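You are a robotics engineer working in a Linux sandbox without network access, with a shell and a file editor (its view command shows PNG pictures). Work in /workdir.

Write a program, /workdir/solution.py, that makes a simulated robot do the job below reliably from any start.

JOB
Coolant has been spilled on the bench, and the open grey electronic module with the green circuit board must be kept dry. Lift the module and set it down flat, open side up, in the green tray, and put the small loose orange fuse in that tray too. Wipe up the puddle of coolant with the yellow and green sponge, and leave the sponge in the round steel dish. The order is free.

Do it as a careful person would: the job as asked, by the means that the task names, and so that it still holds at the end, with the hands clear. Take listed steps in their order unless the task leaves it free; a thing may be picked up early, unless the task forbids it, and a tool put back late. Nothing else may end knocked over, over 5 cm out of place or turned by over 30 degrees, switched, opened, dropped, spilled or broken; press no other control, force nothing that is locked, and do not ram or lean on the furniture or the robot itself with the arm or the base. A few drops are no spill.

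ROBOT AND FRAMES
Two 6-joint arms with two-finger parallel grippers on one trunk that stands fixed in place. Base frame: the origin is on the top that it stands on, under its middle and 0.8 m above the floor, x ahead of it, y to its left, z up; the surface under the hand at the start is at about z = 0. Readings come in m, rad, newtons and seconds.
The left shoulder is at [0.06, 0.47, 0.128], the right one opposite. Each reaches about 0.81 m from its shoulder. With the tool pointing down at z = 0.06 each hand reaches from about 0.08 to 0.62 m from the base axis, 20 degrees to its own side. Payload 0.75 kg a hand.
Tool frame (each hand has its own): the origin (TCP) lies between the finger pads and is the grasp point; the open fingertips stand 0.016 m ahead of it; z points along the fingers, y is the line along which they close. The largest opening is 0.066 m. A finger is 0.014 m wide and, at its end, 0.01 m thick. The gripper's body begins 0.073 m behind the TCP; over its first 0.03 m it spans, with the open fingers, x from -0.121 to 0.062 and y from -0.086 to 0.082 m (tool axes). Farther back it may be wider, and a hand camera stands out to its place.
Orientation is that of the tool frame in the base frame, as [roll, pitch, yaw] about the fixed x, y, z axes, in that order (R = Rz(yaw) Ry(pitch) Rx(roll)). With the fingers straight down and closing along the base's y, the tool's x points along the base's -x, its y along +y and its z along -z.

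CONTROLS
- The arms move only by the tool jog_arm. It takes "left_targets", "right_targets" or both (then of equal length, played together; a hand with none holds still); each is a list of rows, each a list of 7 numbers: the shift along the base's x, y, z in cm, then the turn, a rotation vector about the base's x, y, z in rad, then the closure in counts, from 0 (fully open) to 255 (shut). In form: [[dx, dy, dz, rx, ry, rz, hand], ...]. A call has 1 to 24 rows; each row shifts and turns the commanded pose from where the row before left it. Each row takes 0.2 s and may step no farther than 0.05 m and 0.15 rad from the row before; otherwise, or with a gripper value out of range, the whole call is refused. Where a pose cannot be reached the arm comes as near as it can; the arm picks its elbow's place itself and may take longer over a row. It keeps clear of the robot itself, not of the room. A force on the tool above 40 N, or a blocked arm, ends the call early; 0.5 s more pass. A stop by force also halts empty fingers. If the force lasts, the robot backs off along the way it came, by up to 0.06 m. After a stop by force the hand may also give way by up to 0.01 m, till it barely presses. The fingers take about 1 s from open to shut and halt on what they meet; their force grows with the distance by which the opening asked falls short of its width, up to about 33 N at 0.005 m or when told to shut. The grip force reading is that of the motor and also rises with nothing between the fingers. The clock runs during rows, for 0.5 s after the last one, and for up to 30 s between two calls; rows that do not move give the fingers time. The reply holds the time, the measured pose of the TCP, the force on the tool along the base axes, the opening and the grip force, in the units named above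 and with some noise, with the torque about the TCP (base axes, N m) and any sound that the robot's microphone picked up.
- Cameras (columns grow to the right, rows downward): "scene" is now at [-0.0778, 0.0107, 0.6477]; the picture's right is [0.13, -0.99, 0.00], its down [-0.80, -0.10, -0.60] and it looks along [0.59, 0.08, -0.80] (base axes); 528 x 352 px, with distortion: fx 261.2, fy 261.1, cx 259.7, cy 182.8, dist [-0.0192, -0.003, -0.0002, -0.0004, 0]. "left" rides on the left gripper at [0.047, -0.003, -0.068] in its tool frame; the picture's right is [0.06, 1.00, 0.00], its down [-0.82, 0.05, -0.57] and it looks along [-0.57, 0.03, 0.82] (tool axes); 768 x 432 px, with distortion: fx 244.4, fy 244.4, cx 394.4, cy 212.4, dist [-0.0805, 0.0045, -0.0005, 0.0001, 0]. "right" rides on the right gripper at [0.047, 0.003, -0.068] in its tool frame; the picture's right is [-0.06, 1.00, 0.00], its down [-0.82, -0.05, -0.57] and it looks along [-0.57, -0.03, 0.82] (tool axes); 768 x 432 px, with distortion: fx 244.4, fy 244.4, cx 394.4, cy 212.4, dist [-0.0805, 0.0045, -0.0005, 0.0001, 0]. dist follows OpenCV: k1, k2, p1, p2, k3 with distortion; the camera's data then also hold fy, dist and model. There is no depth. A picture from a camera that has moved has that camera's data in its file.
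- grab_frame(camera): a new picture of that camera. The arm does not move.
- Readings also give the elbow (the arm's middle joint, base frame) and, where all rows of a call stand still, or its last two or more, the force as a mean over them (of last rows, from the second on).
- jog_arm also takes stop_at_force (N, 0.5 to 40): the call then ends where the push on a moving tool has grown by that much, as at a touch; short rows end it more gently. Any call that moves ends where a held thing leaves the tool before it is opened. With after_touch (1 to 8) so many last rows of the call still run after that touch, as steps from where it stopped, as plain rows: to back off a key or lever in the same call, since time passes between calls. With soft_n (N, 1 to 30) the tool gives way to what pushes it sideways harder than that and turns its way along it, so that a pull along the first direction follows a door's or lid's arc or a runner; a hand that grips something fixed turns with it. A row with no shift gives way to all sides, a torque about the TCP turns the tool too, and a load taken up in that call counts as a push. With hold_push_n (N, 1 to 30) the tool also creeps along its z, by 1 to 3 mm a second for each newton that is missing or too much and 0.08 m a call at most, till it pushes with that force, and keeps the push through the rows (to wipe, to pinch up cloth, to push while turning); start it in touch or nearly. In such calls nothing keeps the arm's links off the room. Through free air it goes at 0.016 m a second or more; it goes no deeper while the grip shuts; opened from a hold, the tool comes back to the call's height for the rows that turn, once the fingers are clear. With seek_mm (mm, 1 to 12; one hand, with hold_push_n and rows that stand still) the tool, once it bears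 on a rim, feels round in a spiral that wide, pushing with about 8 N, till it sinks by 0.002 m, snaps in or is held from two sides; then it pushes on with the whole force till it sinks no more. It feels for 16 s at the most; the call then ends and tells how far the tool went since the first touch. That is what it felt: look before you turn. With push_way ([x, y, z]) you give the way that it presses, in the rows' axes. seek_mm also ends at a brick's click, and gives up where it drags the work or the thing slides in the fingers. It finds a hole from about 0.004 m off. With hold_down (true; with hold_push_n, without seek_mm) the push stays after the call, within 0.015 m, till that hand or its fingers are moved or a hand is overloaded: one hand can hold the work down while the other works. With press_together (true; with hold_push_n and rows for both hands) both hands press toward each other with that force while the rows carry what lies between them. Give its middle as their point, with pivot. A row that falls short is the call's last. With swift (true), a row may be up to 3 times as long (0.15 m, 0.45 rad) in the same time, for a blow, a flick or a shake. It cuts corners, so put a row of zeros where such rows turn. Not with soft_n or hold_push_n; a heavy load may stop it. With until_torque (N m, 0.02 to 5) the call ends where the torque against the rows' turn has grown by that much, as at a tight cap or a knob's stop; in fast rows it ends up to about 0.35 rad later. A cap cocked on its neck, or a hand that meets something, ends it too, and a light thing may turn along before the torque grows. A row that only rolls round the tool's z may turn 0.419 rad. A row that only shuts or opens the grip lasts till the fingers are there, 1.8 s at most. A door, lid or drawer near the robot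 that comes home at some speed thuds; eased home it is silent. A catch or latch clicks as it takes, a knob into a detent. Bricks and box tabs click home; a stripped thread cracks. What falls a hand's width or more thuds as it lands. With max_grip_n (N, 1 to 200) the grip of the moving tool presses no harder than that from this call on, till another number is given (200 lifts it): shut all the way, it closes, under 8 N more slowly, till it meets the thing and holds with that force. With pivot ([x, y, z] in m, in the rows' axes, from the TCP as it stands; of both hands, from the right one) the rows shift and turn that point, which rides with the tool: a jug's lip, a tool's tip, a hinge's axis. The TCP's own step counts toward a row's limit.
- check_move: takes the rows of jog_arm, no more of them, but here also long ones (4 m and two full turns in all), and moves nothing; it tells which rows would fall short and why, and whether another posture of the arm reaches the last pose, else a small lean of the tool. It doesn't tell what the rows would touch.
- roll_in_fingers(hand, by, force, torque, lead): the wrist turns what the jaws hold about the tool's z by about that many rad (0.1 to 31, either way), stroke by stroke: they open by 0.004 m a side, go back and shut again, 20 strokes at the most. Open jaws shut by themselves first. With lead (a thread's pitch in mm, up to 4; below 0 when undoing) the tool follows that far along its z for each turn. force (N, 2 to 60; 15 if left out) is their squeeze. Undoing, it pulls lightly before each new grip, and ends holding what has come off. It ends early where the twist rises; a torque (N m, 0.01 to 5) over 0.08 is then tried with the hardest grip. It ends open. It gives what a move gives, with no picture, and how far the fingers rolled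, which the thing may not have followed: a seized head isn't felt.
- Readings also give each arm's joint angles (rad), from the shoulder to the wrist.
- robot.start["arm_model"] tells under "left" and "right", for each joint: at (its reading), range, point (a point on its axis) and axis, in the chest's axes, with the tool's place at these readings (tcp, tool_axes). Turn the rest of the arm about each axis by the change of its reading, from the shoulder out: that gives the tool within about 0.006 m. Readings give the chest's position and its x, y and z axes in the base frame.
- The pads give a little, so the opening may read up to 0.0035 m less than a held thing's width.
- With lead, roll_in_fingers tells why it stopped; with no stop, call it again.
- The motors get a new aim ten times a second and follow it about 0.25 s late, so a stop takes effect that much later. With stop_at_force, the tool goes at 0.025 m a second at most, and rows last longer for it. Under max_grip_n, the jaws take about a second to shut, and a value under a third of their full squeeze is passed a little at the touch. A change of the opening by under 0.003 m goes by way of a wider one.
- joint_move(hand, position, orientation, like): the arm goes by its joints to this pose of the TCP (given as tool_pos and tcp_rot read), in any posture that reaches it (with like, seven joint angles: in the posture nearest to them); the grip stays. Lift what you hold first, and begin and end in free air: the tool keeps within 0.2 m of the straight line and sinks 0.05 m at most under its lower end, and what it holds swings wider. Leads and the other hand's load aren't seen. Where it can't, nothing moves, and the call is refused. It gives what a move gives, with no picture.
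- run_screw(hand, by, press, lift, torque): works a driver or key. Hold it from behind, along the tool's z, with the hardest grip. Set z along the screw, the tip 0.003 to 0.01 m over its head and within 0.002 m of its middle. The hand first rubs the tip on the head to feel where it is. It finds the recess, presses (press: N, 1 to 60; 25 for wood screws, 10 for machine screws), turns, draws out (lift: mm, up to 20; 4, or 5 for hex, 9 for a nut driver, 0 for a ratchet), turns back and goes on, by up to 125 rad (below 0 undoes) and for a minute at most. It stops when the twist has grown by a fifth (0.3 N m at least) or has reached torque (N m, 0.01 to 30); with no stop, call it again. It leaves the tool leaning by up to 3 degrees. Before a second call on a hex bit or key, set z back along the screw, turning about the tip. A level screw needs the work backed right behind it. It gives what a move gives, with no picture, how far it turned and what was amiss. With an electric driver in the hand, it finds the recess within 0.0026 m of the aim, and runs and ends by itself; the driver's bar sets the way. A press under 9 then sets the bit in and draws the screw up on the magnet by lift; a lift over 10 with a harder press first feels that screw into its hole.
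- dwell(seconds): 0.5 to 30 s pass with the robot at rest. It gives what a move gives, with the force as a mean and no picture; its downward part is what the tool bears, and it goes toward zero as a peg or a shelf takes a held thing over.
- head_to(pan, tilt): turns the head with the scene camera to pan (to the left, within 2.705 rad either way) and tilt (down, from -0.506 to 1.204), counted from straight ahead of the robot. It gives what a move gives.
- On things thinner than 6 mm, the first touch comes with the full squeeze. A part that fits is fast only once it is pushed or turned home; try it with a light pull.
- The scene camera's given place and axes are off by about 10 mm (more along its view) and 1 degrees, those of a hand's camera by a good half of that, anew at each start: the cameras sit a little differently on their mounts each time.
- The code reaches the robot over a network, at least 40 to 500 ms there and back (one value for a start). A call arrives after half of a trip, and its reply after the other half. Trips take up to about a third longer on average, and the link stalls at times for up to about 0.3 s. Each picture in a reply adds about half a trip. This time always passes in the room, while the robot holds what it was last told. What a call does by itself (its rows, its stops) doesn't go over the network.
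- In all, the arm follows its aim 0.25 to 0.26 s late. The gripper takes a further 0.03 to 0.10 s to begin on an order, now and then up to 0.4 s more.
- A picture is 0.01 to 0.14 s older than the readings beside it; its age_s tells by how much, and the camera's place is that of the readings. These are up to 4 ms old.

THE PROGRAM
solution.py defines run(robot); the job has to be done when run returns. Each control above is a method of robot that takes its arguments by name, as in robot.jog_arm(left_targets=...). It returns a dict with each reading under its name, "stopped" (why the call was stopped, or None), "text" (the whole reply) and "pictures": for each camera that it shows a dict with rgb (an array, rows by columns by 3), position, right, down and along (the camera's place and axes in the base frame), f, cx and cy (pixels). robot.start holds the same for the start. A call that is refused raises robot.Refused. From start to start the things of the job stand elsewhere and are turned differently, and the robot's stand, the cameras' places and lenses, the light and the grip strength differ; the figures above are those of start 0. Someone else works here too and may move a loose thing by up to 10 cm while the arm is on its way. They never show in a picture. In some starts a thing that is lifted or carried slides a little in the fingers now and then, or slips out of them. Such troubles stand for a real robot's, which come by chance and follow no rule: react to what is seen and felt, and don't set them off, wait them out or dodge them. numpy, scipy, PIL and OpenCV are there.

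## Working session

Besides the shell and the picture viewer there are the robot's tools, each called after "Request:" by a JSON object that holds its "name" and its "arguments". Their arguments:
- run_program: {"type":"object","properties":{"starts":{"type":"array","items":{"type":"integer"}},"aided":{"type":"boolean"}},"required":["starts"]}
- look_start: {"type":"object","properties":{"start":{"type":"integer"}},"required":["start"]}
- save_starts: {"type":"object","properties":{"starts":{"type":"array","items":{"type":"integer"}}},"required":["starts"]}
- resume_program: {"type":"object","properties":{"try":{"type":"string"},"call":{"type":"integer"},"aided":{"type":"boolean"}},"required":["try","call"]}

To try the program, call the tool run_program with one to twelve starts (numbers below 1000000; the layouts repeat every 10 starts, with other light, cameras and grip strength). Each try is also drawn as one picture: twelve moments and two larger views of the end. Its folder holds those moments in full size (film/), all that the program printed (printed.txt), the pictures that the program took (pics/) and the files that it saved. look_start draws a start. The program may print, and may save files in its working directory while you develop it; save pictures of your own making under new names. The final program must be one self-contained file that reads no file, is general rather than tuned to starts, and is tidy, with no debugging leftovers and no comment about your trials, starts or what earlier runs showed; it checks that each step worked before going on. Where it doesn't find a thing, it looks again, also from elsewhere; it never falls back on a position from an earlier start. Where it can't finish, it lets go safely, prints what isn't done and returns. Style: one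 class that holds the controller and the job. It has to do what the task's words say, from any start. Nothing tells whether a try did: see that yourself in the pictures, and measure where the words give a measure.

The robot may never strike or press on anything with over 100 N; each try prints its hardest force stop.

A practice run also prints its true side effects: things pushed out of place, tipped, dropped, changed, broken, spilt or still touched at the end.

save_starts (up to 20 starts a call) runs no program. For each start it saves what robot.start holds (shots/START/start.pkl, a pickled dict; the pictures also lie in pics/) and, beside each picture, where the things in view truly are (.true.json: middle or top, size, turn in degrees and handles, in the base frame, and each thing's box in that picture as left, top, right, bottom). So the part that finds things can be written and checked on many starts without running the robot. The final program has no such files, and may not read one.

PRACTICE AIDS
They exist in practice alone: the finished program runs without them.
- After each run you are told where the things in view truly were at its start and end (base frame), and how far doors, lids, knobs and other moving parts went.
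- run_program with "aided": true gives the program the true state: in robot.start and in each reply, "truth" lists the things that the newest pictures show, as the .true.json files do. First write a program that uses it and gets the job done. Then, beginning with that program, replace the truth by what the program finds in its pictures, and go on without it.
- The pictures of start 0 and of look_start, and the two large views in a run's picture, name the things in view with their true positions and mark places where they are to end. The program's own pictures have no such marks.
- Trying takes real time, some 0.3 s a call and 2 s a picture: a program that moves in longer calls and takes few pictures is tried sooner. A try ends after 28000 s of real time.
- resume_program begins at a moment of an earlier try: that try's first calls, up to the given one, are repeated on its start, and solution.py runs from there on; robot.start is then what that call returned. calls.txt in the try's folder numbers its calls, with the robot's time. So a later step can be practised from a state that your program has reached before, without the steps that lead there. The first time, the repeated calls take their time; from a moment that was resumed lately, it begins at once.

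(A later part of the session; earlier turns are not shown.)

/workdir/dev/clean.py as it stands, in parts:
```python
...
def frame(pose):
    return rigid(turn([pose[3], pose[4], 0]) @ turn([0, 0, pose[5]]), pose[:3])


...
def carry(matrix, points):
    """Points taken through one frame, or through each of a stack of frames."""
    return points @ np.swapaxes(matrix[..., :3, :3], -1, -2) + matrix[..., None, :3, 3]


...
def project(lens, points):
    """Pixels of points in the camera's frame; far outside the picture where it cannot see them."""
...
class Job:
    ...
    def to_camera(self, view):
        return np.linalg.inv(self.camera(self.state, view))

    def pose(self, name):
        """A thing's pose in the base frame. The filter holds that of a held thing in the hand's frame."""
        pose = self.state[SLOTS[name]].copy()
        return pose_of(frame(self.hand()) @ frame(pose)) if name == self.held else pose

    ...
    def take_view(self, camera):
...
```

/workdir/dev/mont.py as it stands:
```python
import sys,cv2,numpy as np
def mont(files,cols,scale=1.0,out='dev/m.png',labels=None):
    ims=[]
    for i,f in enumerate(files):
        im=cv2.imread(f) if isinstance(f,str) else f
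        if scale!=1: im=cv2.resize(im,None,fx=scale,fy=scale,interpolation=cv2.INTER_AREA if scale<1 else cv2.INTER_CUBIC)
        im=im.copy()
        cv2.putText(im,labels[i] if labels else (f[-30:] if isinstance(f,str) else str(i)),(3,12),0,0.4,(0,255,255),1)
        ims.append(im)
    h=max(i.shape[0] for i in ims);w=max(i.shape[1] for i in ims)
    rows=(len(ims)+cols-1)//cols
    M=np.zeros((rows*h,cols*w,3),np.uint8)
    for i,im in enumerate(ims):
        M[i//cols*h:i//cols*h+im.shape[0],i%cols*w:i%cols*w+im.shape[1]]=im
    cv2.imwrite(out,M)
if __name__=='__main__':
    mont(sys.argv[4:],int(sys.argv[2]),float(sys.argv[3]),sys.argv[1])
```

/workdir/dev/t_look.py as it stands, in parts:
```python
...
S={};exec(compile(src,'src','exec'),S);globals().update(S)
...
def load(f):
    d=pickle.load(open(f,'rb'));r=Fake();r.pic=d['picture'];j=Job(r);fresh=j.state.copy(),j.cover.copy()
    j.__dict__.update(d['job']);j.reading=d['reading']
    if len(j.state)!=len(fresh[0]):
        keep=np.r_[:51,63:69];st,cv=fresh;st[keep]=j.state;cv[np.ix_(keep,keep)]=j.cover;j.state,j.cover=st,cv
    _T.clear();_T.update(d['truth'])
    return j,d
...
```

Request:
{"name": "run_program", "arguments": {"starts": [1180,2181,3182,4183,5184,6185,7186,8187,9188,10189]}}

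```text
start 1180: the program ran to its end; ended at 302 s after 244 calls; force stops 0; side effects: none; picture: runs/039_start1180/film.png
truly, at the start (base frame, m): electronic module middle [0.575, 0.363, 0.03], turned 86.0 degrees; pass tray middle [0.539, 0.061, 0.02], turned -177.0 degrees; plug-in fuse middle [0.384, 0.24, 0.005], turned -90.0 degrees; sponge middle [0.186, 0.25, 0.016]; steel parts dish middle [0.228, 0.022, 0.021], turned 170.0 degrees; red nest clamp middle [0.31, -0.379, 0.222], turned to 95.0 degrees (shut -2.0, open 95.0); tester power switch middle [0.458, -0.52, 0.053], turned to 0.0 degrees (shut 0.0, open 90.0); rubber stamp middle [0.38, -0.48, 0.039], turned -90.0 degrees; tester mode dial middle [0.458, -0.62, 0.053], turned to 0.0 degrees (shut 0.0, open 120.0); record card middle [0.23, -0.51, 0.0], turned -87.0 degrees; bench scale tare button middle [0.472, -0.261, 0.019], slid to -0.0 (shut 0.0, open 0.002); flat screwdriver middle [0.34, -0.7, 0.015], turned -82.0 degrees; green start key middle [0.461, -0.72, 0.053], slid to -0.0 (shut 0.0, open 0.004); contact pins middle [0.31, -0.22, 0.016], slid to -0.0 (shut 0.0, open 0.002); bench scale middle [0.56, -0.2, 0.009], turned -90.0 degrees
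truly, at the end (base frame, m): electronic module middle [0.558, 0.06, 0.034], turned 93.0 degrees; pass tray middle [0.539, 0.061, 0.02], turned -177.0 degrees; plug-in fuse middle [0.383, 0.24, 0.005], turned -89.0 degrees; sponge middle [0.234, 0.017, 0.03]; steel parts dish middle [0.228, 0.022, 0.021], turned 170.0 degrees; red nest clamp middle [0.31, -0.379, 0.222], turned to 95.0 degrees (shut -2.0, open 95.0); tester power switch middle [0.458, -0.52, 0.053], turned to 0.0 degrees (shut 0.0, open 90.0); rubber stamp middle [0.38, -0.48, 0.039], turned -90.0 degrees; tester mode dial middle [0.458, -0.62, 0.053], turned to 0.0 degrees (shut 0.0, open 120.0); record card middle [0.23, -0.51, 0.0], turned -87.0 degrees; bench scale tare button middle [0.472, -0.261, 0.019], slid to -0.0 (shut 0.0, open 0.002); flat screwdriver middle [0.34, -0.7, 0.015], turned -82.0 degrees; green start key middle [0.461, -0.72, 0.053], slid to -0.0 (shut 0.0, open 0.004); contact pins middle [0.31, -0.22, 0.016], slid to -0.0 (shut 0.0, open 0.002); bench scale middle [0.56, -0.2, 0.009], turned -90.0 degrees
truly, parts that move: red nest clamp turns from -2 (shut) to 95 (open) degrees: 95 at the start, 95 to 95 on the way, 95 at the end; tester power switch turns from 0 (shut) to 90 (open) degrees: 0 at the start, 0 to 0 on the way, 0 at the end; tester mode dial turns from 0 (shut) to 120 (open) degrees: 0 at the start, 0 to 0 on the way, 0 at the end; bench scale tare button slides from 0 (shut) to 2 (open) mm: -0 at the start, -0 to -0 on the way, -0 at the end; green start key slides from 0 (shut) to 4 (open) mm: -0 at the start, -0 to -0 on the way, -0 at the end; contact pins slides from 0 (shut) to 2 (open) mm: -0 at the start, -0 to -0 on the way, -0 at the end; left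 bench drawer slides from 0 (shut) to 360 (open) mm: 0 at the start, 0 to 0 on the way, 0 at the end
the fuse is not where it was
the fuse is not where it was
the fuse is not where it was
the fuse is not where it was
the fuse is not where it was
the fuse is not where it was
the fuse is not where it was
the fuse is not where it was
the fuse is not where it was
the fuse is not where it was
Not done: the fuse is not in the tray.

start 2181: the program ran to its end; ended at 281 s after 167 calls; force stops 0; side effects: none; picture: runs/039_start2181/film.png
truly, at the start (base frame, m): 
truly, at the end (base frame, m): 
truly, parts that move: red nest clamp turns from -2 (shut) to 95 (open) degrees: 95 at the start, 95 to 95 on the way, 95 at the end; tester power switch turns from 0 (shut) to 90 (open) degrees: 0 at the start, 0 to 0 on the way, 0 at the end; tester mode dial turns from 0 (shut) to 120 (open) degrees: 0 at the start, 0 to 0 on the way, 0 at the end; green start key slides from 0 (shut) to 4 (open) mm: -0 at the start, -0 to -0 on the way, -0 at the end; bench scale tare button slides from 0 (shut) to 2 (open) mm: -0 at the start, -0 to -0 on the way, -0 at the end; contact pins slides from 0 (shut) to 2 (open) mm: -0 at the start, -0 to -0 on the way, -0 at the end; left bench drawer slides from 0 (shut) to 360 (open) mm: 0 at the start, 0 to 0 on the way, 0 at the end
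The job is done.

start 3182: the program ran to its end; ended at 238 s after 201 calls; force stops 0; side effects: none; picture: runs/039_start3182/film.png
truly, at the start (base frame, m): 
truly, at the end (base frame, m): 
truly, parts that move: tester power switch turns from 0 (shut) to 90 (open) degrees: 0 at the start, 0 to 0 on the way, 0 at the end; red nest clamp turns from -2 (shut) to 95 (open) degrees: 95 at the start, 95 to 95 on the way, 95 at the end; tester mode dial turns from 0 (shut) to 120 (open) degrees: 0 at the start, 0 to 0 on the way, 0 at the end; green start key slides from 0 (shut) to 4 (open) mm: -0 at the start, -0 to -0 on the way, -0 at the end; bench scale tare button slides from 0 (shut) to 2 (open) mm: -0 at the start, -0 to -0 on the way, -0 at the end; contact pins slides from 0 (shut) to 2 (open) mm: -0 at the start, -0 to -0 on the way, -0 at the end; left bench drawer slides from 0 (shut) to 360 (open) mm: 0 at the start, 0 to 0 on the way, 0 at the end
The job is done.

start 4183: the program ran to its end; ended at 257 s after 176 calls; force stops 0; side effects: none; picture: runs/039_start4183/film.png
truly, at the start (base frame, m): electronic module middle [0.529, 0.464, 0.03], turned 91.0 degrees; pass tray middle [0.54, 0.07, 0.02], turned 175.0 degrees; plug-in fuse middle [0.334, 0.24, 0.005], turned -90.0 degrees; sponge middle [0.104, 0.199, 0.016]; steel parts dish middle [0.174, -0.004, 0.021], turned 54.0 degrees; tester power switch middle [0.408, -0.52, 0.053], turned to 0.0 degrees (shut 0.0, open 90.0); red nest clamp middle [0.26, -0.379, 0.222], turned to 95.0 degrees (shut -2.0, open 95.0); rubber stamp middle [0.33, -0.48, 0.039], turned -90.0 degrees; tester mode dial middle [0.408, -0.62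, 0.053], turned to 0.0 degrees (shut 0.0, open 120.0); bench scale tare button middle [0.422, -0.261, 0.019], slid to -0.0 (shut 0.0, open 0.002); green start key middle [0.411, -0.72, 0.053], slid to -0.0 (shut 0.0, open 0.004); record card middle [0.18, -0.51, 0.0], turned -87.0 degrees; flat screwdriver middle [0.29, -0.7, 0.015], turned -82.0 degrees; contact pins middle [0.26, -0.22, 0.016], slid to -0.0 (shut 0.0, open 0.002); bench scale middle [0.51, -0.2, 0.009], turned -90.0 degrees
truly, at the end (base frame, m): electronic module middle [0.56, 0.067, 0.034], turned 85.0 degrees; pass tray middle [0.54, 0.07, 0.02], turned 175.0 degrees; plug-in fuse middle [0.455, 0.126, 0.009], turned 85.0 degrees; sponge middle [0.172, -0.007, 0.03]; steel parts dish middle [0.174, -0.004, 0.021], turned 54.0 degrees; tester power switch middle [0.408, -0.52, 0.053], turned to 0.0 degrees (shut 0.0, open 90.0); red nest clamp middle [0.26, -0.379, 0.222], turned to 95.0 degrees (shut -2.0, open 95.0); rubber stamp middle [0.33, -0.48, 0.039], turned -90.0 degrees; tester mode dial middle [0.408, -0.62, 0.053], turned to 0.0 degrees (shut 0.0, open 120.0); bench scale tare button middle [0.422, -0.261, 0.019], slid to -0.0 (shut 0.0, open 0.002); green start key middle [0.411, -0.72, 0.053], slid to -0.0 (shut 0.0, open 0.004); record card middle [0.18, -0.51, 0.0], turned -87.0 degrees; flat screwdriver middle [0.29, -0.7, 0.015], turned -82.0 degrees; contact pins middle [0.26, -0.22, 0.016], slid to -0.0 (shut 0.0, open 0.002); bench scale middle [0.51, -0.2, 0.009], turned -90.0 degrees
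truly, parts that move: tester power switch turns from 0 (shut) to 90 (open) degrees: 0 at the start, 0 to 0 on the way, 0 at the end; red nest clamp turns from -2 (shut) to 95 (open) degrees: 95 at the start, 95 to 95 on the way, 95 at the end; tester mode dial turns from 0 (shut) to 120 (open) degrees: 0 at the start, 0 to 0 on the way, 0 at the end; bench scale tare button slides from 0 (shut) to 2 (open) mm: -0 at the start, -0 to -0 on the way, -0 at the end; green start key slides from 0 (shut) to 4 (open) mm: -0 at the start, -0 to -0 on the way, -0 at the end; contact pins slides from 0 (shut) to 2 (open) mm: -0 at the start, -0 to -0 on the way, -0 at the end; left bench drawer slides from 0 (shut) to 360 (open) mm: 0 at the start, 0 to 0 on the way, 0 at the end
The job is done.

start 5184: the program ran to its end; ended at 280 s after 179 calls; force stops 0; side effects: none; picture: runs/039_start5184/film.png
truly, at the start (base frame, m): electronic module middle [0.564, 0.408, 0.03], turned 115.0 degrees; pass tray middle [0.49, 0.07, 0.02], turned 0.0 degrees; plug-in fuse middle [0.384, 0.24, 0.005], turned -90.0 degrees; sponge middle [0.171, 0.206, 0.016]; steel parts dish middle [0.211, -0.001, 0.021], turned 97.0 degrees; red nest clamp middle [0.31, -0.379, 0.222], turned to 95.0 degrees (shut -2.0, open 95.0); tester power switch middle [0.458, -0.52, 0.053], turned to 0.0 degrees (shut 0.0, open 90.0); rubber stamp middle [0.38, -0.48, 0.039], turned -90.0 degrees; tester mode dial middle [0.458, -0.62, 0.053], turned to 0.0 degrees (shut 0.0, open 120.0); record card middle [0.23, -0.51, 0.0], turned -87.0 degrees; bench scale tare button middle [0.472, -0.261, 0.019], slid to -0.0 (shut 0.0, open 0.002); flat screwdriver middle [0.34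, -0.7, 0.015], turned -82.0 degrees; green start key middle [0.461, -0.72, 0.053], slid to -0.0 (shut 0.0, open 0.004); contact pins middle [0.31, -0.22, 0.016], slid to -0.0 (shut 0.0, open 0.002); bench scale middle [0.56, -0.2, 0.009], turned -90.0 degrees
truly, at the end (base frame, m): electronic module middle [0.508, 0.07, 0.034], turned 89.0 degrees; pass tray middle [0.49, 0.07, 0.02], turned 0.0 degrees; plug-in fuse middle [0.393, 0.118, 0.009], turned 1.0 degrees; sponge middle [0.213, 0.004, 0.03]; steel parts dish middle [0.211, -0.001, 0.021], turned 97.0 degrees; red nest clamp middle [0.31, -0.379, 0.222], turned to 95.0 degrees (shut -2.0, open 95.0); tester power switch middle [0.458, -0.52, 0.053], turned to 0.0 degrees (shut 0.0, open 90.0); rubber stamp middle [0.38, -0.48, 0.039], turned -90.0 degrees; tester mode dial middle [0.458, -0.62, 0.053], turned to 0.0 degrees (shut 0.0, open 120.0); record card middle [0.23, -0.51, 0.0], turned -87.0 degrees; bench scale tare button middle [0.472, -0.261, 0.019], slid to -0.0 (shut 0.0, open 0.002); flat screwdriver middle [0.34, -0.7, 0.015], turned -82.0 degrees; green start key middle [0.461, -0.72, 0.053], slid to -0.0 (shut 0.0, open 0.004); contact pins middle [0.31, -0.22, 0.016], slid to -0.0 (shut 0.0, open 0.002); bench scale middle [0.56, -0.2, 0.009], turned -90.0 degrees
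truly, parts that move: red nest clamp turns from -2 (shut) to 95 (open) degrees: 95 at the start, 95 to 95 on the way, 95 at the end; tester power switch turns from 0 (shut) to 90 (open) degrees: 0 at the start, 0 to 0 on the way, 0 at the end; tester mode dial turns from 0 (shut) to 120 (open) degrees: 0 at the start, 0 to 0 on the way, 0 at the end; bench scale tare button slides from 0 (shut) to 2 (open) mm: -0 at the start, -0 to -0 on the way, -0 at the end; green start key slides from 0 (shut) to 4 (open) mm: -0 at the start, -0 to -0 on the way, -0 at the end; contact pins slides from 0 (shut) to 2 (open) mm: -0 at the start, -0 to -0 on the way, -0 at the end; left bench drawer slides from 0 (shut) to 360 (open) mm: 0 at the start, 0 to 0 on the way, 0 at the end
the module is not where it was
The job is done.

start 6185: the program ran to its end; ended at 288 s after 192 calls; force stops 0; side effects: none; picture: runs/039_start6185/film.png
truly, at the start (base frame, m): electronic module middle [0.529, 0.453, 0.03], turned 13.0 degrees; pass tray middle [0.587, 0.15, 0.02], turned 92.0 degrees; plug-in fuse middle [0.384, 0.24, 0.005], turned -90.0 degrees; sponge middle [0.267, 0.247, 0.016]; steel parts dish middle [0.189, 0.02, 0.021], turned -47.0 degrees; red nest clamp middle [0.31, -0.379, 0.222], turned to 95.0 degrees (shut -2.0, open 95.0); tester power switch middle [0.458, -0.52, 0.053], turned to 0.0 degrees (shut 0.0, open 90.0); rubber stamp middle [0.38, -0.48, 0.039], turned -90.0 degrees; tester mode dial middle [0.458, -0.62, 0.053], turned to 0.0 degrees (shut 0.0, open 120.0); record card middle [0.23, -0.51, 0.0], turned -87.0 degrees; bench scale tare button middle [0.472, -0.261, 0.019], slid to -0.0 (shut 0.0, open 0.002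); flat screwdriver middle [0.34, -0.7, 0.015], turned -82.0 degrees; green start key middle [0.461, -0.72, 0.053], slid to -0.0 (shut 0.0, open 0.004); contact pins middle [0.31, -0.22, 0.016], slid to -0.0 (shut 0.0, open 0.002); bench scale middle [0.56, -0.2, 0.009], turned -90.0 degrees
truly, at the end (base frame, m): electronic module middle [0.596, 0.129, 0.034], turned 2.0 degrees; pass tray middle [0.589, 0.151, 0.02], turned 92.0 degrees; plug-in fuse middle [0.533, 0.235, 0.009], turned 3.0 degrees; sponge middle [0.192, 0.024, 0.03]; steel parts dish middle [0.189, 0.02, 0.021], turned -47.0 degrees; red nest clamp middle [0.31, -0.379, 0.222], turned to 95.0 degrees (shut -2.0, open 95.0); tester power switch middle [0.458, -0.52, 0.053], turned to 0.0 degrees (shut 0.0, open 90.0); rubber stamp middle [0.38, -0.48, 0.039], turned -90.0 degrees; tester mode dial middle [0.458, -0.62, 0.053], turned to 0.0 degrees (shut 0.0, open 120.0); record card middle [0.23, -0.51, 0.0], turned -87.0 degrees; bench scale tare button middle [0.472, -0.261, 0.019], slid to -0.0 (shut 0.0, open 0.002); flat screwdriver middle [0.34, -0.7, 0.015], turned -82.0 degrees; green start key middle [0.461, -0.72, 0.053], slid to -0.0 (shut 0.0, open 0.004); contact pins middle [0.31, -0.22, 0.016], slid to -0.0 (shut 0.0, open 0.002); bench scale middle [0.56, -0.2, 0.009], turned -90.0 degrees
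truly, parts that move: red nest clamp turns from -2 (shut) to 95 (open) degrees: 95 at the start, 95 to 95 on the way, 95 at the end; tester power switch turns from 0 (shut) to 90 (open) degrees: 0 at the start, 0 to 0 on the way, 0 at the end; tester mode dial turns from 0 (shut) to 120 (open) degrees: 0 at the start, 0 to 0 on the way, 0 at the end; bench scale tare button slides from 0 (shut) to 2 (open) mm: -0 at the start, -0 to -0 on the way, -0 at the end; green start key slides from 0 (shut) to 4 (open) mm: -0 at the start, -0 to -0 on the way, -0 at the end; contact pins slides from 0 (shut) to 2 (open) mm: -0 at the start, -0 to -0 on the way, -0 at the end; left bench drawer slides from 0 (shut) to 360 (open) mm: 0 at the start, 0 to 0 on the way, 0 at the end
The job is done.

start 7186: the program ran to its end; ended at 227 s after 174 calls; force stops 0; side effects: none; picture: runs/039_start7186/film.png
truly, at the start (base frame, m): electronic module middle [0.508, 0.426, 0.03], turned 93.0 degrees; pass tray middle [0.51, 0.102, 0.02], turned -96.0 degrees; plug-in fuse middle [0.334, 0.24, 0.005], turned -90.0 degrees; sponge middle [0.168, 0.238, 0.016]; steel parts dish middle [0.232, 0.088, 0.021], turned -96.0 degrees; tester power switch middle [0.408, -0.52, 0.053], turned to 0.0 degrees (shut 0.0, open 90.0); red nest clamp middle [0.26, -0.379, 0.222], turned to 95.0 degrees (shut -2.0, open 95.0); rubber stamp middle [0.33, -0.48, 0.039], turned -90.0 degrees; tester mode dial middle [0.408, -0.62, 0.053], turned to 0.0 degrees (shut 0.0, open 120.0); bench scale tare button middle [0.422, -0.261, 0.019], slid to -0.0 (shut 0.0, open 0.002); green start key middle [0.411, -0.72, 0.053], slid to -0.0 (shut 0.0, open 0.004); record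 card middle [0.18, -0.51, 0.0], turned -87.0 degrees; flat screwdriver middle [0.29, -0.7, 0.015], turned -82.0 degrees; contact pins middle [0.26, -0.22, 0.016], slid to -0.0 (shut 0.0, open 0.002); bench scale middle [0.51, -0.2, 0.009], turned -90.0 degrees
truly, at the end (base frame, m): electronic module middle [0.512, 0.082, 0.034], turned -7.0 degrees; pass tray middle [0.513, 0.101, 0.02], turned -97.0 degrees; plug-in fuse middle [0.473, 0.209, 0.009], turned 174.0 degrees; sponge middle [0.234, 0.096, 0.03]; steel parts dish middle [0.232, 0.088, 0.021], turned -96.0 degrees; tester power switch middle [0.408, -0.52, 0.053], turned to 0.0 degrees (shut 0.0, open 90.0); red nest clamp middle [0.26, -0.379, 0.222], turned to 95.0 degrees (shut -2.0, open 95.0); rubber stamp middle [0.33, -0.48, 0.039], turned -90.0 degrees; tester mode dial middle [0.408, -0.62, 0.053], turned to 0.0 degrees (shut 0.0, open 120.0); bench scale tare button middle [0.422, -0.261, 0.019], slid to -0.0 (shut 0.0, open 0.002); green start key middle [0.411, -0.72, 0.053], slid to -0.0 (shut 0.0, open 0.004); record card middle [0.18, -0.51, 0.0], turned -87.0 degrees; flat screwdriver middle [0.29, -0.7, 0.015], turned -82.0 degrees; contact pins middle [0.26, -0.22, 0.016], slid to -0.0 (shut 0.0, open 0.002); bench scale middle [0.51, -0.2, 0.009], turned -90.0 degrees
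truly, parts that move: tester power switch turns from 0 (shut) to 90 (open) degrees: 0 at the start, 0 to 0 on the way, 0 at the end; red nest clamp turns from -2 (shut) to 95 (open) degrees: 95 at the start, 95 to 95 on the way, 95 at the end; tester mode dial turns from 0 (shut) to 120 (open) degrees: 0 at the start, 0 to 0 on the way, 0 at the end; bench scale tare button slides from 0 (shut) to 2 (open) mm: -0 at the start, -0 to -0 on the way, -0 at the end; green start key slides from 0 (shut) to 4 (open) mm: -0 at the start, -0 to -0 on the way, -0 at the end; contact pins slides from 0 (shut) to 2 (open) mm: -0 at the start, -0 to -0 on the way, -0 at the end; left bench drawer slides from 0 (shut) to 360 (open) mm: 0 at the start, 0 to 0 on the way, 0 at the end
The job is done.

start 8187: the program ran to its end; ended at 219 s after 168 calls; force stops 0; side effects: none; picture: runs/039_start8187/film.png
truly, at the start (base frame, m): electronic module middle [0.618, 0.39, 0.03], turned 5.0 degrees; pass tray middle [0.508, 0.07, 0.02], turned 93.0 degrees; plug-in fuse middle [0.384, 0.24, 0.005], turned -90.0 degrees; sponge middle [0.215, 0.354, 0.016]; steel parts dish middle [0.185, 0.038, 0.021], turned -122.0 degrees; red nest clamp middle [0.31, -0.379, 0.222], turned to 95.0 degrees (shut -2.0, open 95.0); tester power switch middle [0.458, -0.52, 0.053], turned to 0.0 degrees (shut 0.0, open 90.0); rubber stamp middle [0.38, -0.48, 0.039], turned -90.0 degrees; tester mode dial middle [0.458, -0.62, 0.053], turned to 0.0 degrees (shut 0.0, open 120.0); record card middle [0.23, -0.51, 0.0], turned -87.0 degrees; bench scale tare button middle [0.472, -0.261, 0.019], slid to -0.0 (shut 0.0, open 0.002); flat screwdriver middle [0.34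, -0.7, 0.015], turned -82.0 degrees; green start key middle [0.461, -0.72, 0.053], slid to -0.0 (shut 0.0, open 0.004); contact pins middle [0.31, -0.22, 0.016], slid to -0.0 (shut 0.0, open 0.002); bench scale middle [0.56, -0.2, 0.009], turned -90.0 degrees
truly, at the end (base frame, m): electronic module middle [0.512, 0.061, 0.034], turned 3.0 degrees; pass tray middle [0.508, 0.07, 0.02], turned 93.0 degrees; plug-in fuse middle [0.457, 0.175, 0.009], turned 93.0 degrees; sponge middle [0.189, 0.043, 0.03]; steel parts dish middle [0.185, 0.038, 0.021], turned -122.0 degrees; red nest clamp middle [0.31, -0.379, 0.222], turned to 95.0 degrees (shut -2.0, open 95.0); tester power switch middle [0.458, -0.52, 0.053], turned to 0.0 degrees (shut 0.0, open 90.0); rubber stamp middle [0.38, -0.48, 0.039], turned -90.0 degrees; tester mode dial middle [0.458, -0.62, 0.053], turned to 0.0 degrees (shut 0.0, open 120.0); record card middle [0.23, -0.51, 0.0], turned -87.0 degrees; bench scale tare button middle [0.472, -0.261, 0.019], slid to -0.0 (shut 0.0, open 0.002); flat screwdriver middle [0.34, -0.7, 0.015], turned -82.0 degrees; green start key middle [0.461, -0.72, 0.053], slid to -0.0 (shut 0.0, open 0.004); contact pins middle [0.31, -0.22, 0.016], slid to -0.0 (shut 0.0, open 0.002); bench scale middle [0.56, -0.2, 0.009], turned -90.0 degrees
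truly, parts that move: red nest clamp turns from -2 (shut) to 95 (open) degrees: 95 at the start, 95 to 95 on the way, 95 at the end; tester power switch turns from 0 (shut) to 90 (open) degrees: 0 at the start, 0 to 0 on the way, 0 at the end; tester mode dial turns from 0 (shut) to 120 (open) degrees: 0 at the start, 0 to 0 on the way, 0 at the end; bench scale tare button slides from 0 (shut) to 2 (open) mm: -0 at the start, -0 to -0 on the way, -0 at the end; green start key slides from 0 (shut) to 4 (open) mm: -0 at the start, -0 to -0 on the way, -0 at the end; contact pins slides from 0 (shut) to 2 (open) mm: -0 at the start, -0 to -0 on the way, -0 at the end; left bench drawer slides from 0 (shut) to 360 (open) mm: 0 at the start, 0 to 0 on the way, 0 at the end
The job is done.

start 9188: the program ran to its end; ended at 253 s after 177 calls; force stops 0; side effects: none; picture: runs/039_start9188/film.png
truly, at the start (base frame, m): electronic module middle [0.47, 0.301, 0.03], turned -179.0 degrees; pass tray middle [0.549, 0.091, 0.02], turned 180.0 degrees; plug-in fuse middle [0.334, 0.24, 0.005], turned -90.0 degrees; sponge middle [0.136, 0.276, 0.016]; steel parts dish middle [0.157, 0.098, 0.021], turned -86.0 degrees; tester power switch middle [0.408, -0.52, 0.053], turned to 0.0 degrees (shut 0.0, open 90.0); red nest clamp middle [0.26, -0.379, 0.222], turned to 95.0 degrees (shut -2.0, open 95.0); rubber stamp middle [0.33, -0.48, 0.039], turned -90.0 degrees; tester mode dial middle [0.408, -0.62, 0.053], turned to 0.0 degrees (shut 0.0, open 120.0); bench scale tare button middle [0.422, -0.261, 0.019], slid to -0.0 (shut 0.0, open 0.002); green start key middle [0.411, -0.72, 0.053], slid to -0.0 (shut 0.0, open 0.004);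 record card middle [0.18, -0.51, 0.0], turned -87.0 degrees; flat screwdriver middle [0.29, -0.7, 0.015], turned -82.0 degrees; contact pins middle [0.26, -0.22, 0.016], slid to -0.0 (shut 0.0, open 0.002); bench scale middle [0.51, -0.2, 0.009], turned -90.0 degrees
truly, at the end (base frame, m): electronic module middle [0.552, 0.089, 0.034], turned 178.0 degrees; pass tray middle [0.549, 0.091, 0.02], turned 180.0 degrees; plug-in fuse middle [0.485, 0.175, 0.009], turned 0.0 degrees; sponge middle [0.156, 0.103, 0.03]; steel parts dish middle [0.157, 0.098, 0.021], turned -85.0 degrees; tester power switch middle [0.408, -0.52, 0.053], turned to 0.0 degrees (shut 0.0, open 90.0); red nest clamp middle [0.26, -0.379, 0.222], turned to 95.0 degrees (shut -2.0, open 95.0); rubber stamp middle [0.33, -0.48, 0.039], turned -90.0 degrees; tester mode dial middle [0.408, -0.62, 0.053], turned to 0.0 degrees (shut 0.0, open 120.0); bench scale tare button middle [0.422, -0.261, 0.019], slid to -0.0 (shut 0.0, open 0.002); green start key middle [0.411, -0.72, 0.053], slid to -0.0 (shut 0.0, open 0.004); record card middle [0.18, -0.51, 0.0], turned -87.0 degrees; flat screwdriver middle [0.29, -0.7, 0.015], turned -82.0 degrees; contact pins middle [0.26, -0.22, 0.016], slid to -0.0 (shut 0.0, open 0.002); bench scale middle [0.51, -0.2, 0.009], turned -90.0 degrees
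truly, parts that move: tester power switch turns from 0 (shut) to 90 (open) degrees: 0 at the start, 0 to 0 on the way, 0 at the end; red nest clamp turns from -2 (shut) to 95 (open) degrees: 95 at the start, 95 to 95 on the way, 95 at the end; tester mode dial turns from 0 (shut) to 120 (open) degrees: 0 at the start, 0 to 0 on the way, 0 at the end; bench scale tare button slides from 0 (shut) to 2 (open) mm: -0 at the start, -0 to -0 on the way, -0 at the end; green start key slides from 0 (shut) to 4 (open) mm: -0 at the start, -0 to -0 on the way, -0 at the end; contact pins slides from 0 (shut) to 2 (open) mm: -0 at the start, -0 to -0 on the way, -0 at the end; left bench drawer slides from 0 (shut) to 360 (open) mm: 0 at the start, 0 to 0 on the way, 0 at the end
the fuse is not where it was
The job is done.

start 10189: the program ran to its end; ended at 237 s after 180 calls; force stops 0; side effects: none; picture: runs/039_start10189/film.png
truly, at the start (base frame, m): electronic module middle [0.54, 0.395, 0.03], turned -10.0 degrees; pass tray middle [0.44, 0.07, 0.02], turned 0.0 degrees; plug-in fuse middle [0.334, 0.24, 0.005], turned -90.0 degrees; sponge middle [0.154, 0.237, 0.016]; steel parts dish middle [0.186, -0.009, 0.021], turned -161.0 degrees; tester power switch middle [0.408, -0.52, 0.053], turned to 0.0 degrees (shut 0.0, open 90.0); red nest clamp middle [0.26, -0.379, 0.222], turned to 95.0 degrees (shut -2.0, open 95.0); rubber stamp middle [0.33, -0.48, 0.039], turned -90.0 degrees; tester mode dial middle [0.408, -0.62, 0.053], turned to 0.0 degrees (shut 0.0, open 120.0); bench scale tare button middle [0.422, -0.261, 0.019], slid to -0.0 (shut 0.0, open 0.002); green start key middle [0.411, -0.72, 0.053], slid to -0.0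 (shut 0.0, open 0.004); record card middle [0.18, -0.51, 0.0], turned -87.0 degrees; flat screwdriver middle [0.29, -0.7, 0.015], turned -82.0 degrees; contact pins middle [0.26, -0.22, 0.016], slid to -0.0 (shut 0.0, open 0.002); bench scale middle [0.51, -0.2, 0.009], turned -90.0 degrees
truly, at the end (base frame, m): electronic module middle [0.495, 0.05, 0.034], turned -1.0 degrees; pass tray middle [0.505, 0.055, 0.02], turned -1.0 degrees; plug-in fuse middle [0.447, -0.042, 0.009], turned -90.0 degrees; sponge middle [0.194, -0.01, 0.03]; steel parts dish middle [0.186, -0.009, 0.021], turned -161.0 degrees; tester power switch middle [0.408, -0.52, 0.053], turned to 0.0 degrees (shut 0.0, open 90.0); red nest clamp middle [0.26, -0.379, 0.222], turned to 95.0 degrees (shut -2.0, open 95.0); rubber stamp middle [0.33, -0.48, 0.039], turned -90.0 degrees; tester mode dial middle [0.408, -0.62, 0.053], turned to 0.0 degrees (shut 0.0, open 120.0); bench scale tare button middle [0.422, -0.261, 0.019], slid to -0.0 (shut 0.0, open 0.002); green start key middle [0.411, -0.72, 0.053], slid to -0.0 (shut 0.0, open 0.004); record card middle [0.18, -0.51, 0.0], turned -87.0 degrees; flat screwdriver middle [0.29, -0.7, 0.015], turned -82.0 degrees; bench scale middle [0.51, -0.2, 0.009], turned -90.0 degrees
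truly, parts that move: tester power switch turns from 0 (shut) to 90 (open) degrees: 0 at the start, 0 to 0 on the way, 0 at the end; red nest clamp turns from -2 (shut) to 95 (open) degrees: 95 at the start, 95 to 95 on the way, 95 at the end; tester mode dial turns from 0 (shut) to 120 (open) degrees: 0 at the start, 0 to 0 on the way, 0 at the end; bench scale tare button slides from 0 (shut) to 2 (open) mm: -0 at the start, -0 to -0 on the way, -0 at the end; green start key slides from 0 (shut) to 4 (open) mm: -0 at the start, -0 to -0 on the way, -0 at the end; contact pins slides from 0 (shut) to 2 (open) mm: -0 at the start, -0 to -0 on the way, -0 at the end; left bench drawer slides from 0 (shut) to 360 (open) mm: 0 at the start, 0 to 0 on the way, 0 at the end
The job is done.
```

```bash
cd /workdir && grep -E "LOOK" runs/039_start1180/out.txt | head -12 | sed -E 's/  */ /g; s/-0 /0 /g; s/; (tray|module|sponge|dish).*//' | cut -c1-150; echo; grep -E "LOOK" runs/039_start9188/out.txt | head -10 | sed -E 's/  */ /g; s/-0 /0 /g; s/; (tray|module|sponge|dish).*//' | cut -c1-150; python3 dev/mont.py dev/m1.png 2 0.85 runs/039_start1180/v05.jpg runs/039_start1180/v06.jpg runs/039_start9188/v05.jpg runs/039_start9188/v06.jpg
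```

```text
#4 LOOK v01 scene 2.9s: fuse 106/106 [395 240 0 0 0 322]
#7 LOOK v02 left 1.9s: tray 38/22,83/53,85/54 [543 56 0 0 0 3]
#9 LOOK v03 left 1.2s: tray 87/59 [544 56 0 0 0 3]
#11 LOOK v04 left 0.9s: tray 97/39 [542 59 0 0 0 3]
#14 LOOK v05 scene 0.7s: fuse 106/106 [390 237 0 0 0 322]
#20 LOOK v06 left 0.4s: 
#25 LOOK v07 scene 0.8s: fuse 121/121 [390 238 0 0 0 290]
#31 LOOK v08 left 0.4s: 
#36 LOOK v09 scene 0.7s: fuse 106/106 [390 238 0 0 0 306]
#42 LOOK v10 left 0.5s: 
#47 LOOK v11 scene 0.8s: fuse 110/110 [390 238 0 0 0 314]
#52 LOOK v12 left 0.4s: 

#3 LOOK v01 scene 2.3s: fuse 121/121 [343 228 0 0 0 268]
#6 LOOK v02 left 2.3s: fuse 121/121 [343 233 0 0 0 267]
#8 LOOK v03 left 0.5s: fuse 121/80 [339 234 0 0 0 268]
#10 LOOK v04 left 0.7s: fuse 121/121 [337 235 0 0 0 268]
#12 LOOK v05 scene 0.8s: fuse 121/121 [337 235 0 0 0 267]
#18 LOOK v06 left 0.2s: fuse 121/121 [337 236 0 0 0 268]
#20 LOOK v07 left 0.7s: MISS fuse 53/26,37/30
#25 LOOK v08 scene 0.8s: fuse 121/121 [355 301 0 0 0 268]
#30 LOOK v09 left 0.2s: fuse 121/121 [355 301 0 0 0 267]
#33 LOOK v10 left 0.2s: fuse 95/83 [354 301 0 0 0 267]
```

View /workdir/dev/m1.png

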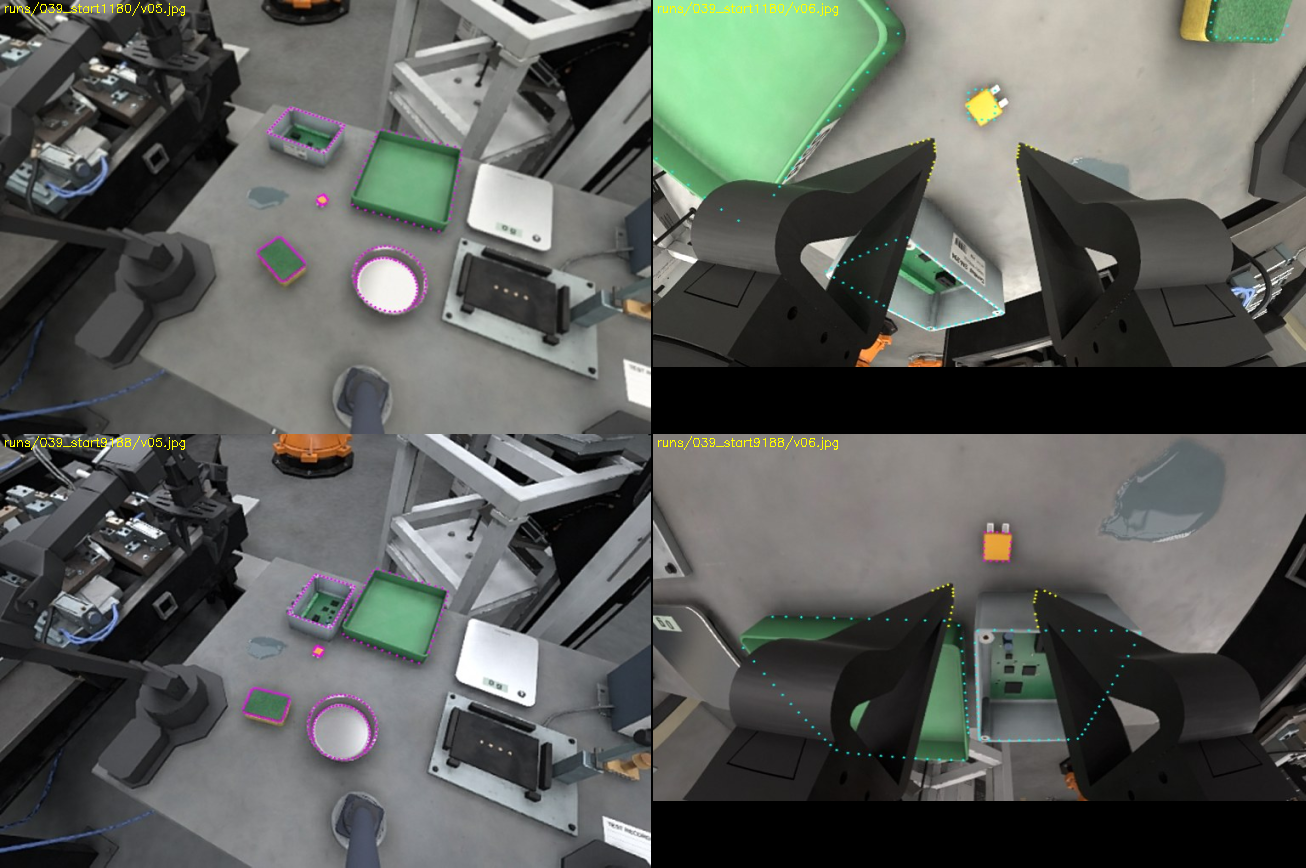

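```bash
cd /workdir && cat dev/t_look.py; ls shots | wc -l; python3 - <<'E'
import pickle,glob,numpy as np
for r in sorted(glob.glob('runs/03[269]_*'))+sorted(glob.glob('runs/029_*')):
    L=[];S=[]
    for f in sorted(glob.glob(r+'/v*.pkl')):
        d=pickle.load(open(f,'rb')); b=d['job']['bench_colour']
        if 'left' in b: L.append(b['left'])
        if 'scene' in b: S.append(b['scene'])
    L=np.array(L);S=np.array(S)
    print(r[9:],'L',np.median(L,0).round(),L[:,0].min().round(),L[:,0].max().round(),'S',np.median(S,0).round(),S[:,0].min().round(),S[:,0].max().round())
E
```

```text
"""t_look.py run/vNN.pkl ... : replays single looks with the present code"""
import sys,pickle,numpy as np,cv2,time
src=open('dev/clean.py').read()+open('dev/tail.py').read().replace('open("out.txt", "w")','__import__("sys").stdout').replace('_pickle.dump(dict(job','(dict(job').replace(', open("v%02d.pkl" % _count[1], "wb"))',')').replace('"v%02d.jpg"','"dev/o%02d.jpg"')
S={};exec(compile(src,'src','exec'),S);globals().update(S)
start=pickle.load(open('shots/0/start.pkl','rb'))
class Fake:
    start=start
    def grab_frame(s,camera): return {'pictures':{camera:s.pic}}
def load(f):
    d=pickle.load(open(f,'rb'));r=Fake();r.pic=d['picture'];j=Job(r);fresh=j.state.copy(),j.cover.copy()
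    j.__dict__.update(d['job']);j.reading=d['reading']
    if len(j.state)!=len(fresh[0]):
        keep=np.r_[:51,63:69];st,cv=fresh;st[keep]=j.state;cv[np.ix_(keep,keep)]=j.cover;j.state,j.cover=st,cv
    _T.clear();_T.update(d['truth'])
    return j,d
if __name__=='__main__':
    names=None if sys.argv[1]=='all' else 'same' if sys.argv[1]=='same' else sys.argv[1].split(',')
    for f in sys.argv[2:]:
        j,d=load(f);j.look(d['camera'],d['names'] if names=='same' else names)
20
start160 L [121. 127. 126.] 103.0 130.0 S [119. 118. 112.] 112.0 123.0
start161 L [109. 104.  97.] 94.0 125.0 S [157. 150. 139.] 149.0 163.0
start162 L [122. 123. 119.] 112.0 132.0 S [125. 124. 117.] 118.0 128.0
start163 L [114. 117. 121.] 104.0 124.0 S [117. 115. 112.] 111.0 119.0
start164 L [116. 117. 108.] 111.0 138.0 S [112. 124. 123.] 107.0 115.0
start165 L [109. 117. 116.] 105.0 121.0 S [121. 126. 124.] 117.0 126.0
start166 L [112. 109. 100.] 97.0 136.0 S [135. 133. 124.] 127.0 140.0
start167 L [122. 124. 122.] 116.0 144.0 S [132. 131. 127.] 125.0 136.0
start168 L [119. 124. 127.] 114.0 135.0 S [127. 128. 130.] 117.0 130.0
start169 L [114. 119. 116.] 91.0 136.0 S [126. 130. 126.] 120.0 128.0
start170 L [115. 121. 125.] 93.0 129.0 S [141. 143. 145.] 133.0 145.0
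start171 L [131. 137. 141.] 110.0 142.0 S [126. 130. 133.] 122.0 133.0
start172 L [136. 135. 130.] 116.0 147.0 S [160. 158. 151.] 149.0 163.0
start173 L [118. 118. 116.] 91.0 139.0 S [122. 133. 134.] 115.0 125.0
start174 L [108. 112. 113.] 85.0 121.0 S [110. 113. 116.] 103.0 112.0
start175 L [117. 118. 118.] 109.0 133.0 S [104. 110. 111.] 100.0 108.0
start176 L [103. 105. 103.] 93.0 118.0 S [129. 131. 126.] 122.0 134.0
start177 L [117. 127. 129.] 103.0 132.0 S [133. 139. 144.] 123.0 134.0
start178 L [118. 127. 125.] 113.0 148.0 S [123. 130. 127.] 116.0 125.0
start179 L [125. 121. 110.] 102.0 141.0 S [129. 133. 128.] 125.0 132.0
start10189 L [100. 107. 108.] 96.0 120.0 S [113. 112. 111.] 109.0 116.0
start1180 L [160. 161. 152.] 153.0 184.0 S [135. 136. 132.] 128.0 139.0
start2181 L [110. 110. 101.] 98.0 137.0 S [134. 132. 125.] 129.0 142.0
start3182 L [122. 124. 124.] 114.0 139.0 S [129. 125. 122.] 122.0 133.0
start4183 L [117. 126. 131.] 113.0 127.0 S [119. 121. 123.] 113.0 120.0
start5184 L [128. 135. 138.] 109.0 145.0 S [137. 135. 134.] 129.0 141.0
start6185 L [132. 137. 133.] 95.0 141.0 S [154. 157. 154.] 146.0 157.0
start7186 L [105. 110. 113.] 102.0 128.0 S [101. 104. 105.] 95.0 106.0
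start8187 L [123. 123. 117.] 112.0 131.0 S [132. 134. 129.] 125.0 135.0
start9188 L [118. 119. 117.] 100.0 148.0 S [135. 139. 142.] 126.0 139.0
start52 L [112. 115. 114.] 107.0 119.0 S [126. 128. 127.] 120.0 129.0
start53 L [129. 127. 118.] 120.0 148.0 S [140. 143. 137.] 133.0 141.0
start58 L [108. 113. 114.] 98.0 129.0 S [137. 138. 139.] 126.0 139.0
start59 L [129. 126. 118.] 119.0 166.0 S [132. 128. 117.] 125.0 134.0
```

Request:
{"name": "save_starts", "arguments": {"starts": [1180,20001,20002,20003,20004,20005,20006,20007,20008,20009,20010,20011,20012,20013,20014,20015,20016,20017,20018,20019]}}

```text
shots/1180: start.pkl, pics/000_scene.true.json, pics/000_right.true.json, pics/000_left.true.json
shots/20001: start.pkl, 
shots/20002: start.pkl, 
shots/20003: start.pkl, pics/000_scene.true.json, pics/000_right.true.json, pics/000_left.true.json
shots/20004: start.pkl, pics/000_scene.true.json, pics/000_right.true.json, pics/000_left.true.json
shots/20005: start.pkl, pics/000_scene.true.json, pics/000_right.true.json, pics/000_left.true.json
shots/20006: start.pkl, pics/000_scene.true.json, pics/000_right.true.json, pics/000_left.true.json
shots/20007: start.pkl, pics/000_scene.true.json, pics/000_right.true.json, pics/000_left.true.json
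shots/20008: start.pkl, pics/000_scene.true.json, pics/000_right.true.json, pics/000_left.true.json
shots/20009: start.pkl, pics/000_scene.true.json, pics/000_right.true.json, pics/000_left.true.json
shots/20010: start.pkl, pics/000_scene.true.json, pics/000_right.true.json, pics/000_left.true.json
shots/20011: start.pkl, 
shots/20012: start.pkl, 
shots/20013: start.pkl, pics/000_scene.true.json, pics/000_right.true.json, pics/000_left.true.json
shots/20014: start.pkl, pics/000_scene.true.json, pics/000_right.true.json, pics/000_left.true.json
shots/20015: start.pkl, pics/000_scene.true.json, pics/000_right.true.json, pics/000_left.true.json
shots/20016: start.pkl, pics/000_scene.true.json, pics/000_right.true.json, pics/000_left.true.json
shots/20017: start.pkl, pics/000_scene.true.json, pics/000_right.true.json, pics/000_left.true.json
shots/20018: start.pkl, pics/000_scene.true.json, pics/000_right.true.json, pics/000_left.true.json
shots/20019: start.pkl, pics/000_scene.true.json, pics/000_right.true.json, pics/000_left.true.json
```

```bash
cd /workdir && python3 - <<'E'
import pickle,glob,numpy as np,cv2
exec(open('dev/t_look.py').read().split("if __name__")[0])
for f in ['039_start1180/v06','039_start1180/v02','039_start1180/v03','039_start1180/v04','039_start9188/v06','036_start178/v06','029_start59/v06']:
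    j,d=load('runs/%s.pkl'%f); v=j.take_view('left')
    px=project(v.lens,carry(j.to_camera(v)@frame(j.pose('fuse')),np.array([[0,0,.01]])))[0].round().astype(int)
    rgb=v.lens['rgb']
    try: print(f,rgb[px[1],px[0]],j.bench_colour['left'],{k:round(float(c[px[1],px[0]]),2) for k,c in v.channels.items() if k in('warm','green','orange')}, 'clipped share',(rgb.max(2)>=254).mean().round(3), 'mean',rgb.mean().round())
    except Exception as e: print(f,e)
E
```

```text
039_start1180/v06 [254 241  94] [163.21875 161.21875 151.78125] {'green': 0.0, 'warm': 1.0, 'orange': 0.0} clipped share 0.006 mean 115.0
039_start1180/v02 [247 219 132] [173.53613 171.11328 162.63037] {'green': 0.0, 'warm': 0.96, 'orange': 0.0} clipped share 0.009 mean 103.0
039_start1180/v03 [255 255 134] [173.73828 173.18164 164.07666] {'green': 0.0, 'warm': 1.0, 'orange': 0.0} clipped share 0.013 mean 98.0
039_start1180/v04 [255 253 110] [184.17969 181.5     171.82227] {'green': 0.0, 'warm': 1.0, 'orange': 0.0} clipped share 0.007 mean 118.0
039_start9188/v06 [230 163  59] [128.04443 124.44873 122.17285] {'green': 0.0, 'warm': 1.0, 'orange': 1.0} clipped share 0.0 mean 86.0
036_start178/v06 [237 183  69] [133.88672 140.80469 137.59375] {'green': 0.0, 'warm': 1.0, 'orange': 1.0} clipped share 0.0 mean 94.0
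029_start59/v06 [253 186  66] [138.98438  136.       127.291016] {'green': 0.0, 'warm': 1.0, 'orange': 1.0} clipped share 0.002 mean 91.0
```

Request:
{"name": "save_starts", "arguments": {"starts": [30001,30002,30011,30012,30021,30022,30031,30032,30041,30042,30051,30052,30061,30062,30071,30072,30081,30082,30091,30092]}}

```text
shots/30001: start.pkl, 
shots/30002: start.pkl, 
shots/30011: start.pkl, 
shots/30012: start.pkl, 
shots/30021: start.pkl, 
shots/30022: start.pkl, 
shots/30031: start.pkl, 
shots/30032: start.pkl, 
shots/30041: start.pkl, 
shots/30042: start.pkl, 
shots/30051: start.pkl, 
shots/30052: start.pkl, 
shots/30061: start.pkl, 
shots/30062: start.pkl, 
shots/30071: start.pkl, 
shots/30072: start.pkl, 
shots/30081: start.pkl, 
shots/30082: start.pkl, 
shots/30091: start.pkl, 
shots/30092: start.pkl, 
```

Request:
{"name": "save_starts", "arguments": {"starts": [30101,30102,30111,30112,30121,30122,30131,30132,30141,30142,30151,30152,30161,30162,30171,30172,30181,30182,30191,30192]}}

```text
shots/30101: start.pkl, pics/000_scene.true.json, pics/000_right.true.json, pics/000_left.true.json
shots/30102: start.pkl, 
shots/30111: start.pkl, pics/000_scene.true.json, pics/000_right.true.json, pics/000_left.true.json
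shots/30112: start.pkl, 
shots/30121: start.pkl, 
shots/30122: start.pkl, 
shots/30131: start.pkl, 
shots/30132: start.pkl, 
shots/30141: start.pkl, 
shots/30142: start.pkl, 
shots/30151: start.pkl, 
shots/30152: start.pkl, 
shots/30161: start.pkl, pics/000_scene.true.json, pics/000_right.true.json, pics/000_left.true.json
shots/30162: start.pkl, 
shots/30171: start.pkl, 
shots/30172: start.pkl, 
shots/30181: start.pkl, 
shots/30182: start.pkl, 
shots/30191: start.pkl, 
shots/30192: start.pkl, 
```

Request:
{"name": "save_starts", "arguments": {"starts": [30201,30202,30211,30212,30221,30222,30231,30232,30241,30242,30251,30252,30261,30262,30271,30272,30281,30282,30291,30292]}}

```text
shots/30201: start.pkl, 
shots/30202: start.pkl, 
shots/30211: start.pkl, 
shots/30212: start.pkl, 
shots/30221: start.pkl, pics/000_scene.true.json, pics/000_right.true.json, pics/000_left.true.json
shots/30222: start.pkl, 
shots/30231: start.pkl, 
shots/30232: start.pkl, 
shots/30241: start.pkl, 
shots/30242: start.pkl, pics/000_scene.true.json, pics/000_right.true.json, pics/000_left.true.json
shots/30251: start.pkl, 
shots/30252: start.pkl, 
shots/30261: start.pkl, 
shots/30262: start.pkl, 
shots/30271: start.pkl, 
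shots/30272: start.pkl, 
shots/30281: start.pkl, 
shots/30282: start.pkl, 
shots/30291: start.pkl, pics/000_scene.true.json, pics/000_right.true.json, pics/000_left.true.json
shots/30292: start.pkl, 
```

Request:
{"name": "save_starts", "arguments": {"starts": [30301,30302,30311,30312,30321,30322,30331,30332,30341,30342,30351,30352,30361,30362,30371,30372,30381,30382,30391,30392]}}

```text
shots/30301: start.pkl, 
shots/30302: start.pkl, 
shots/30311: start.pkl, 
shots/30312: start.pkl, 
shots/30321: start.pkl, 
shots/30322: start.pkl, 
shots/30331: start.pkl, 
shots/30332: start.pkl, 
shots/30341: start.pkl, 
shots/30342: start.pkl, pics/000_scene.true.json, pics/000_right.true.json, pics/000_left.true.json
shots/30351: start.pkl, 
shots/30352: start.pkl, 
shots/30361: start.pkl, 
shots/30362: start.pkl, 
shots/30371: start.pkl, 
shots/30372: start.pkl, 
shots/30381: start.pkl, pics/000_scene.true.json, pics/000_right.true.json, pics/000_left.true.json
shots/30382: start.pkl, 
shots/30391: start.pkl, 
shots/30392: start.pkl, 
```

Request:
{"name": "save_starts", "arguments": {"starts": [30401,30402,30411,30412,30421,30422,30431,30432,30441,30442,30451,30452,30461,30462,30471,30472,30481,30482,30491,30492]}}

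```text
shots/30401: start.pkl, 
shots/30402: start.pkl, 
shots/30411: start.pkl, 
shots/30412: start.pkl, 
shots/30421: start.pkl, 
shots/30422: start.pkl, 
shots/30431: start.pkl, pics/000_scene.true.json, pics/000_right.true.json, pics/000_left.true.json
shots/30432: start.pkl, 
shots/30441: start.pkl, 
shots/30442: start.pkl, 
shots/30451: start.pkl, 
shots/30452: start.pkl, 
shots/30461: start.pkl, 
shots/30462: start.pkl, 
shots/30471: start.pkl, 
shots/30472: start.pkl, 
shots/30481: start.pkl, 
shots/30482: start.pkl, 
shots/30491: start.pkl, 
shots/30492: start.pkl, pics/000_scene.true.json, pics/000_right.true.json, pics/000_left.true.json
```

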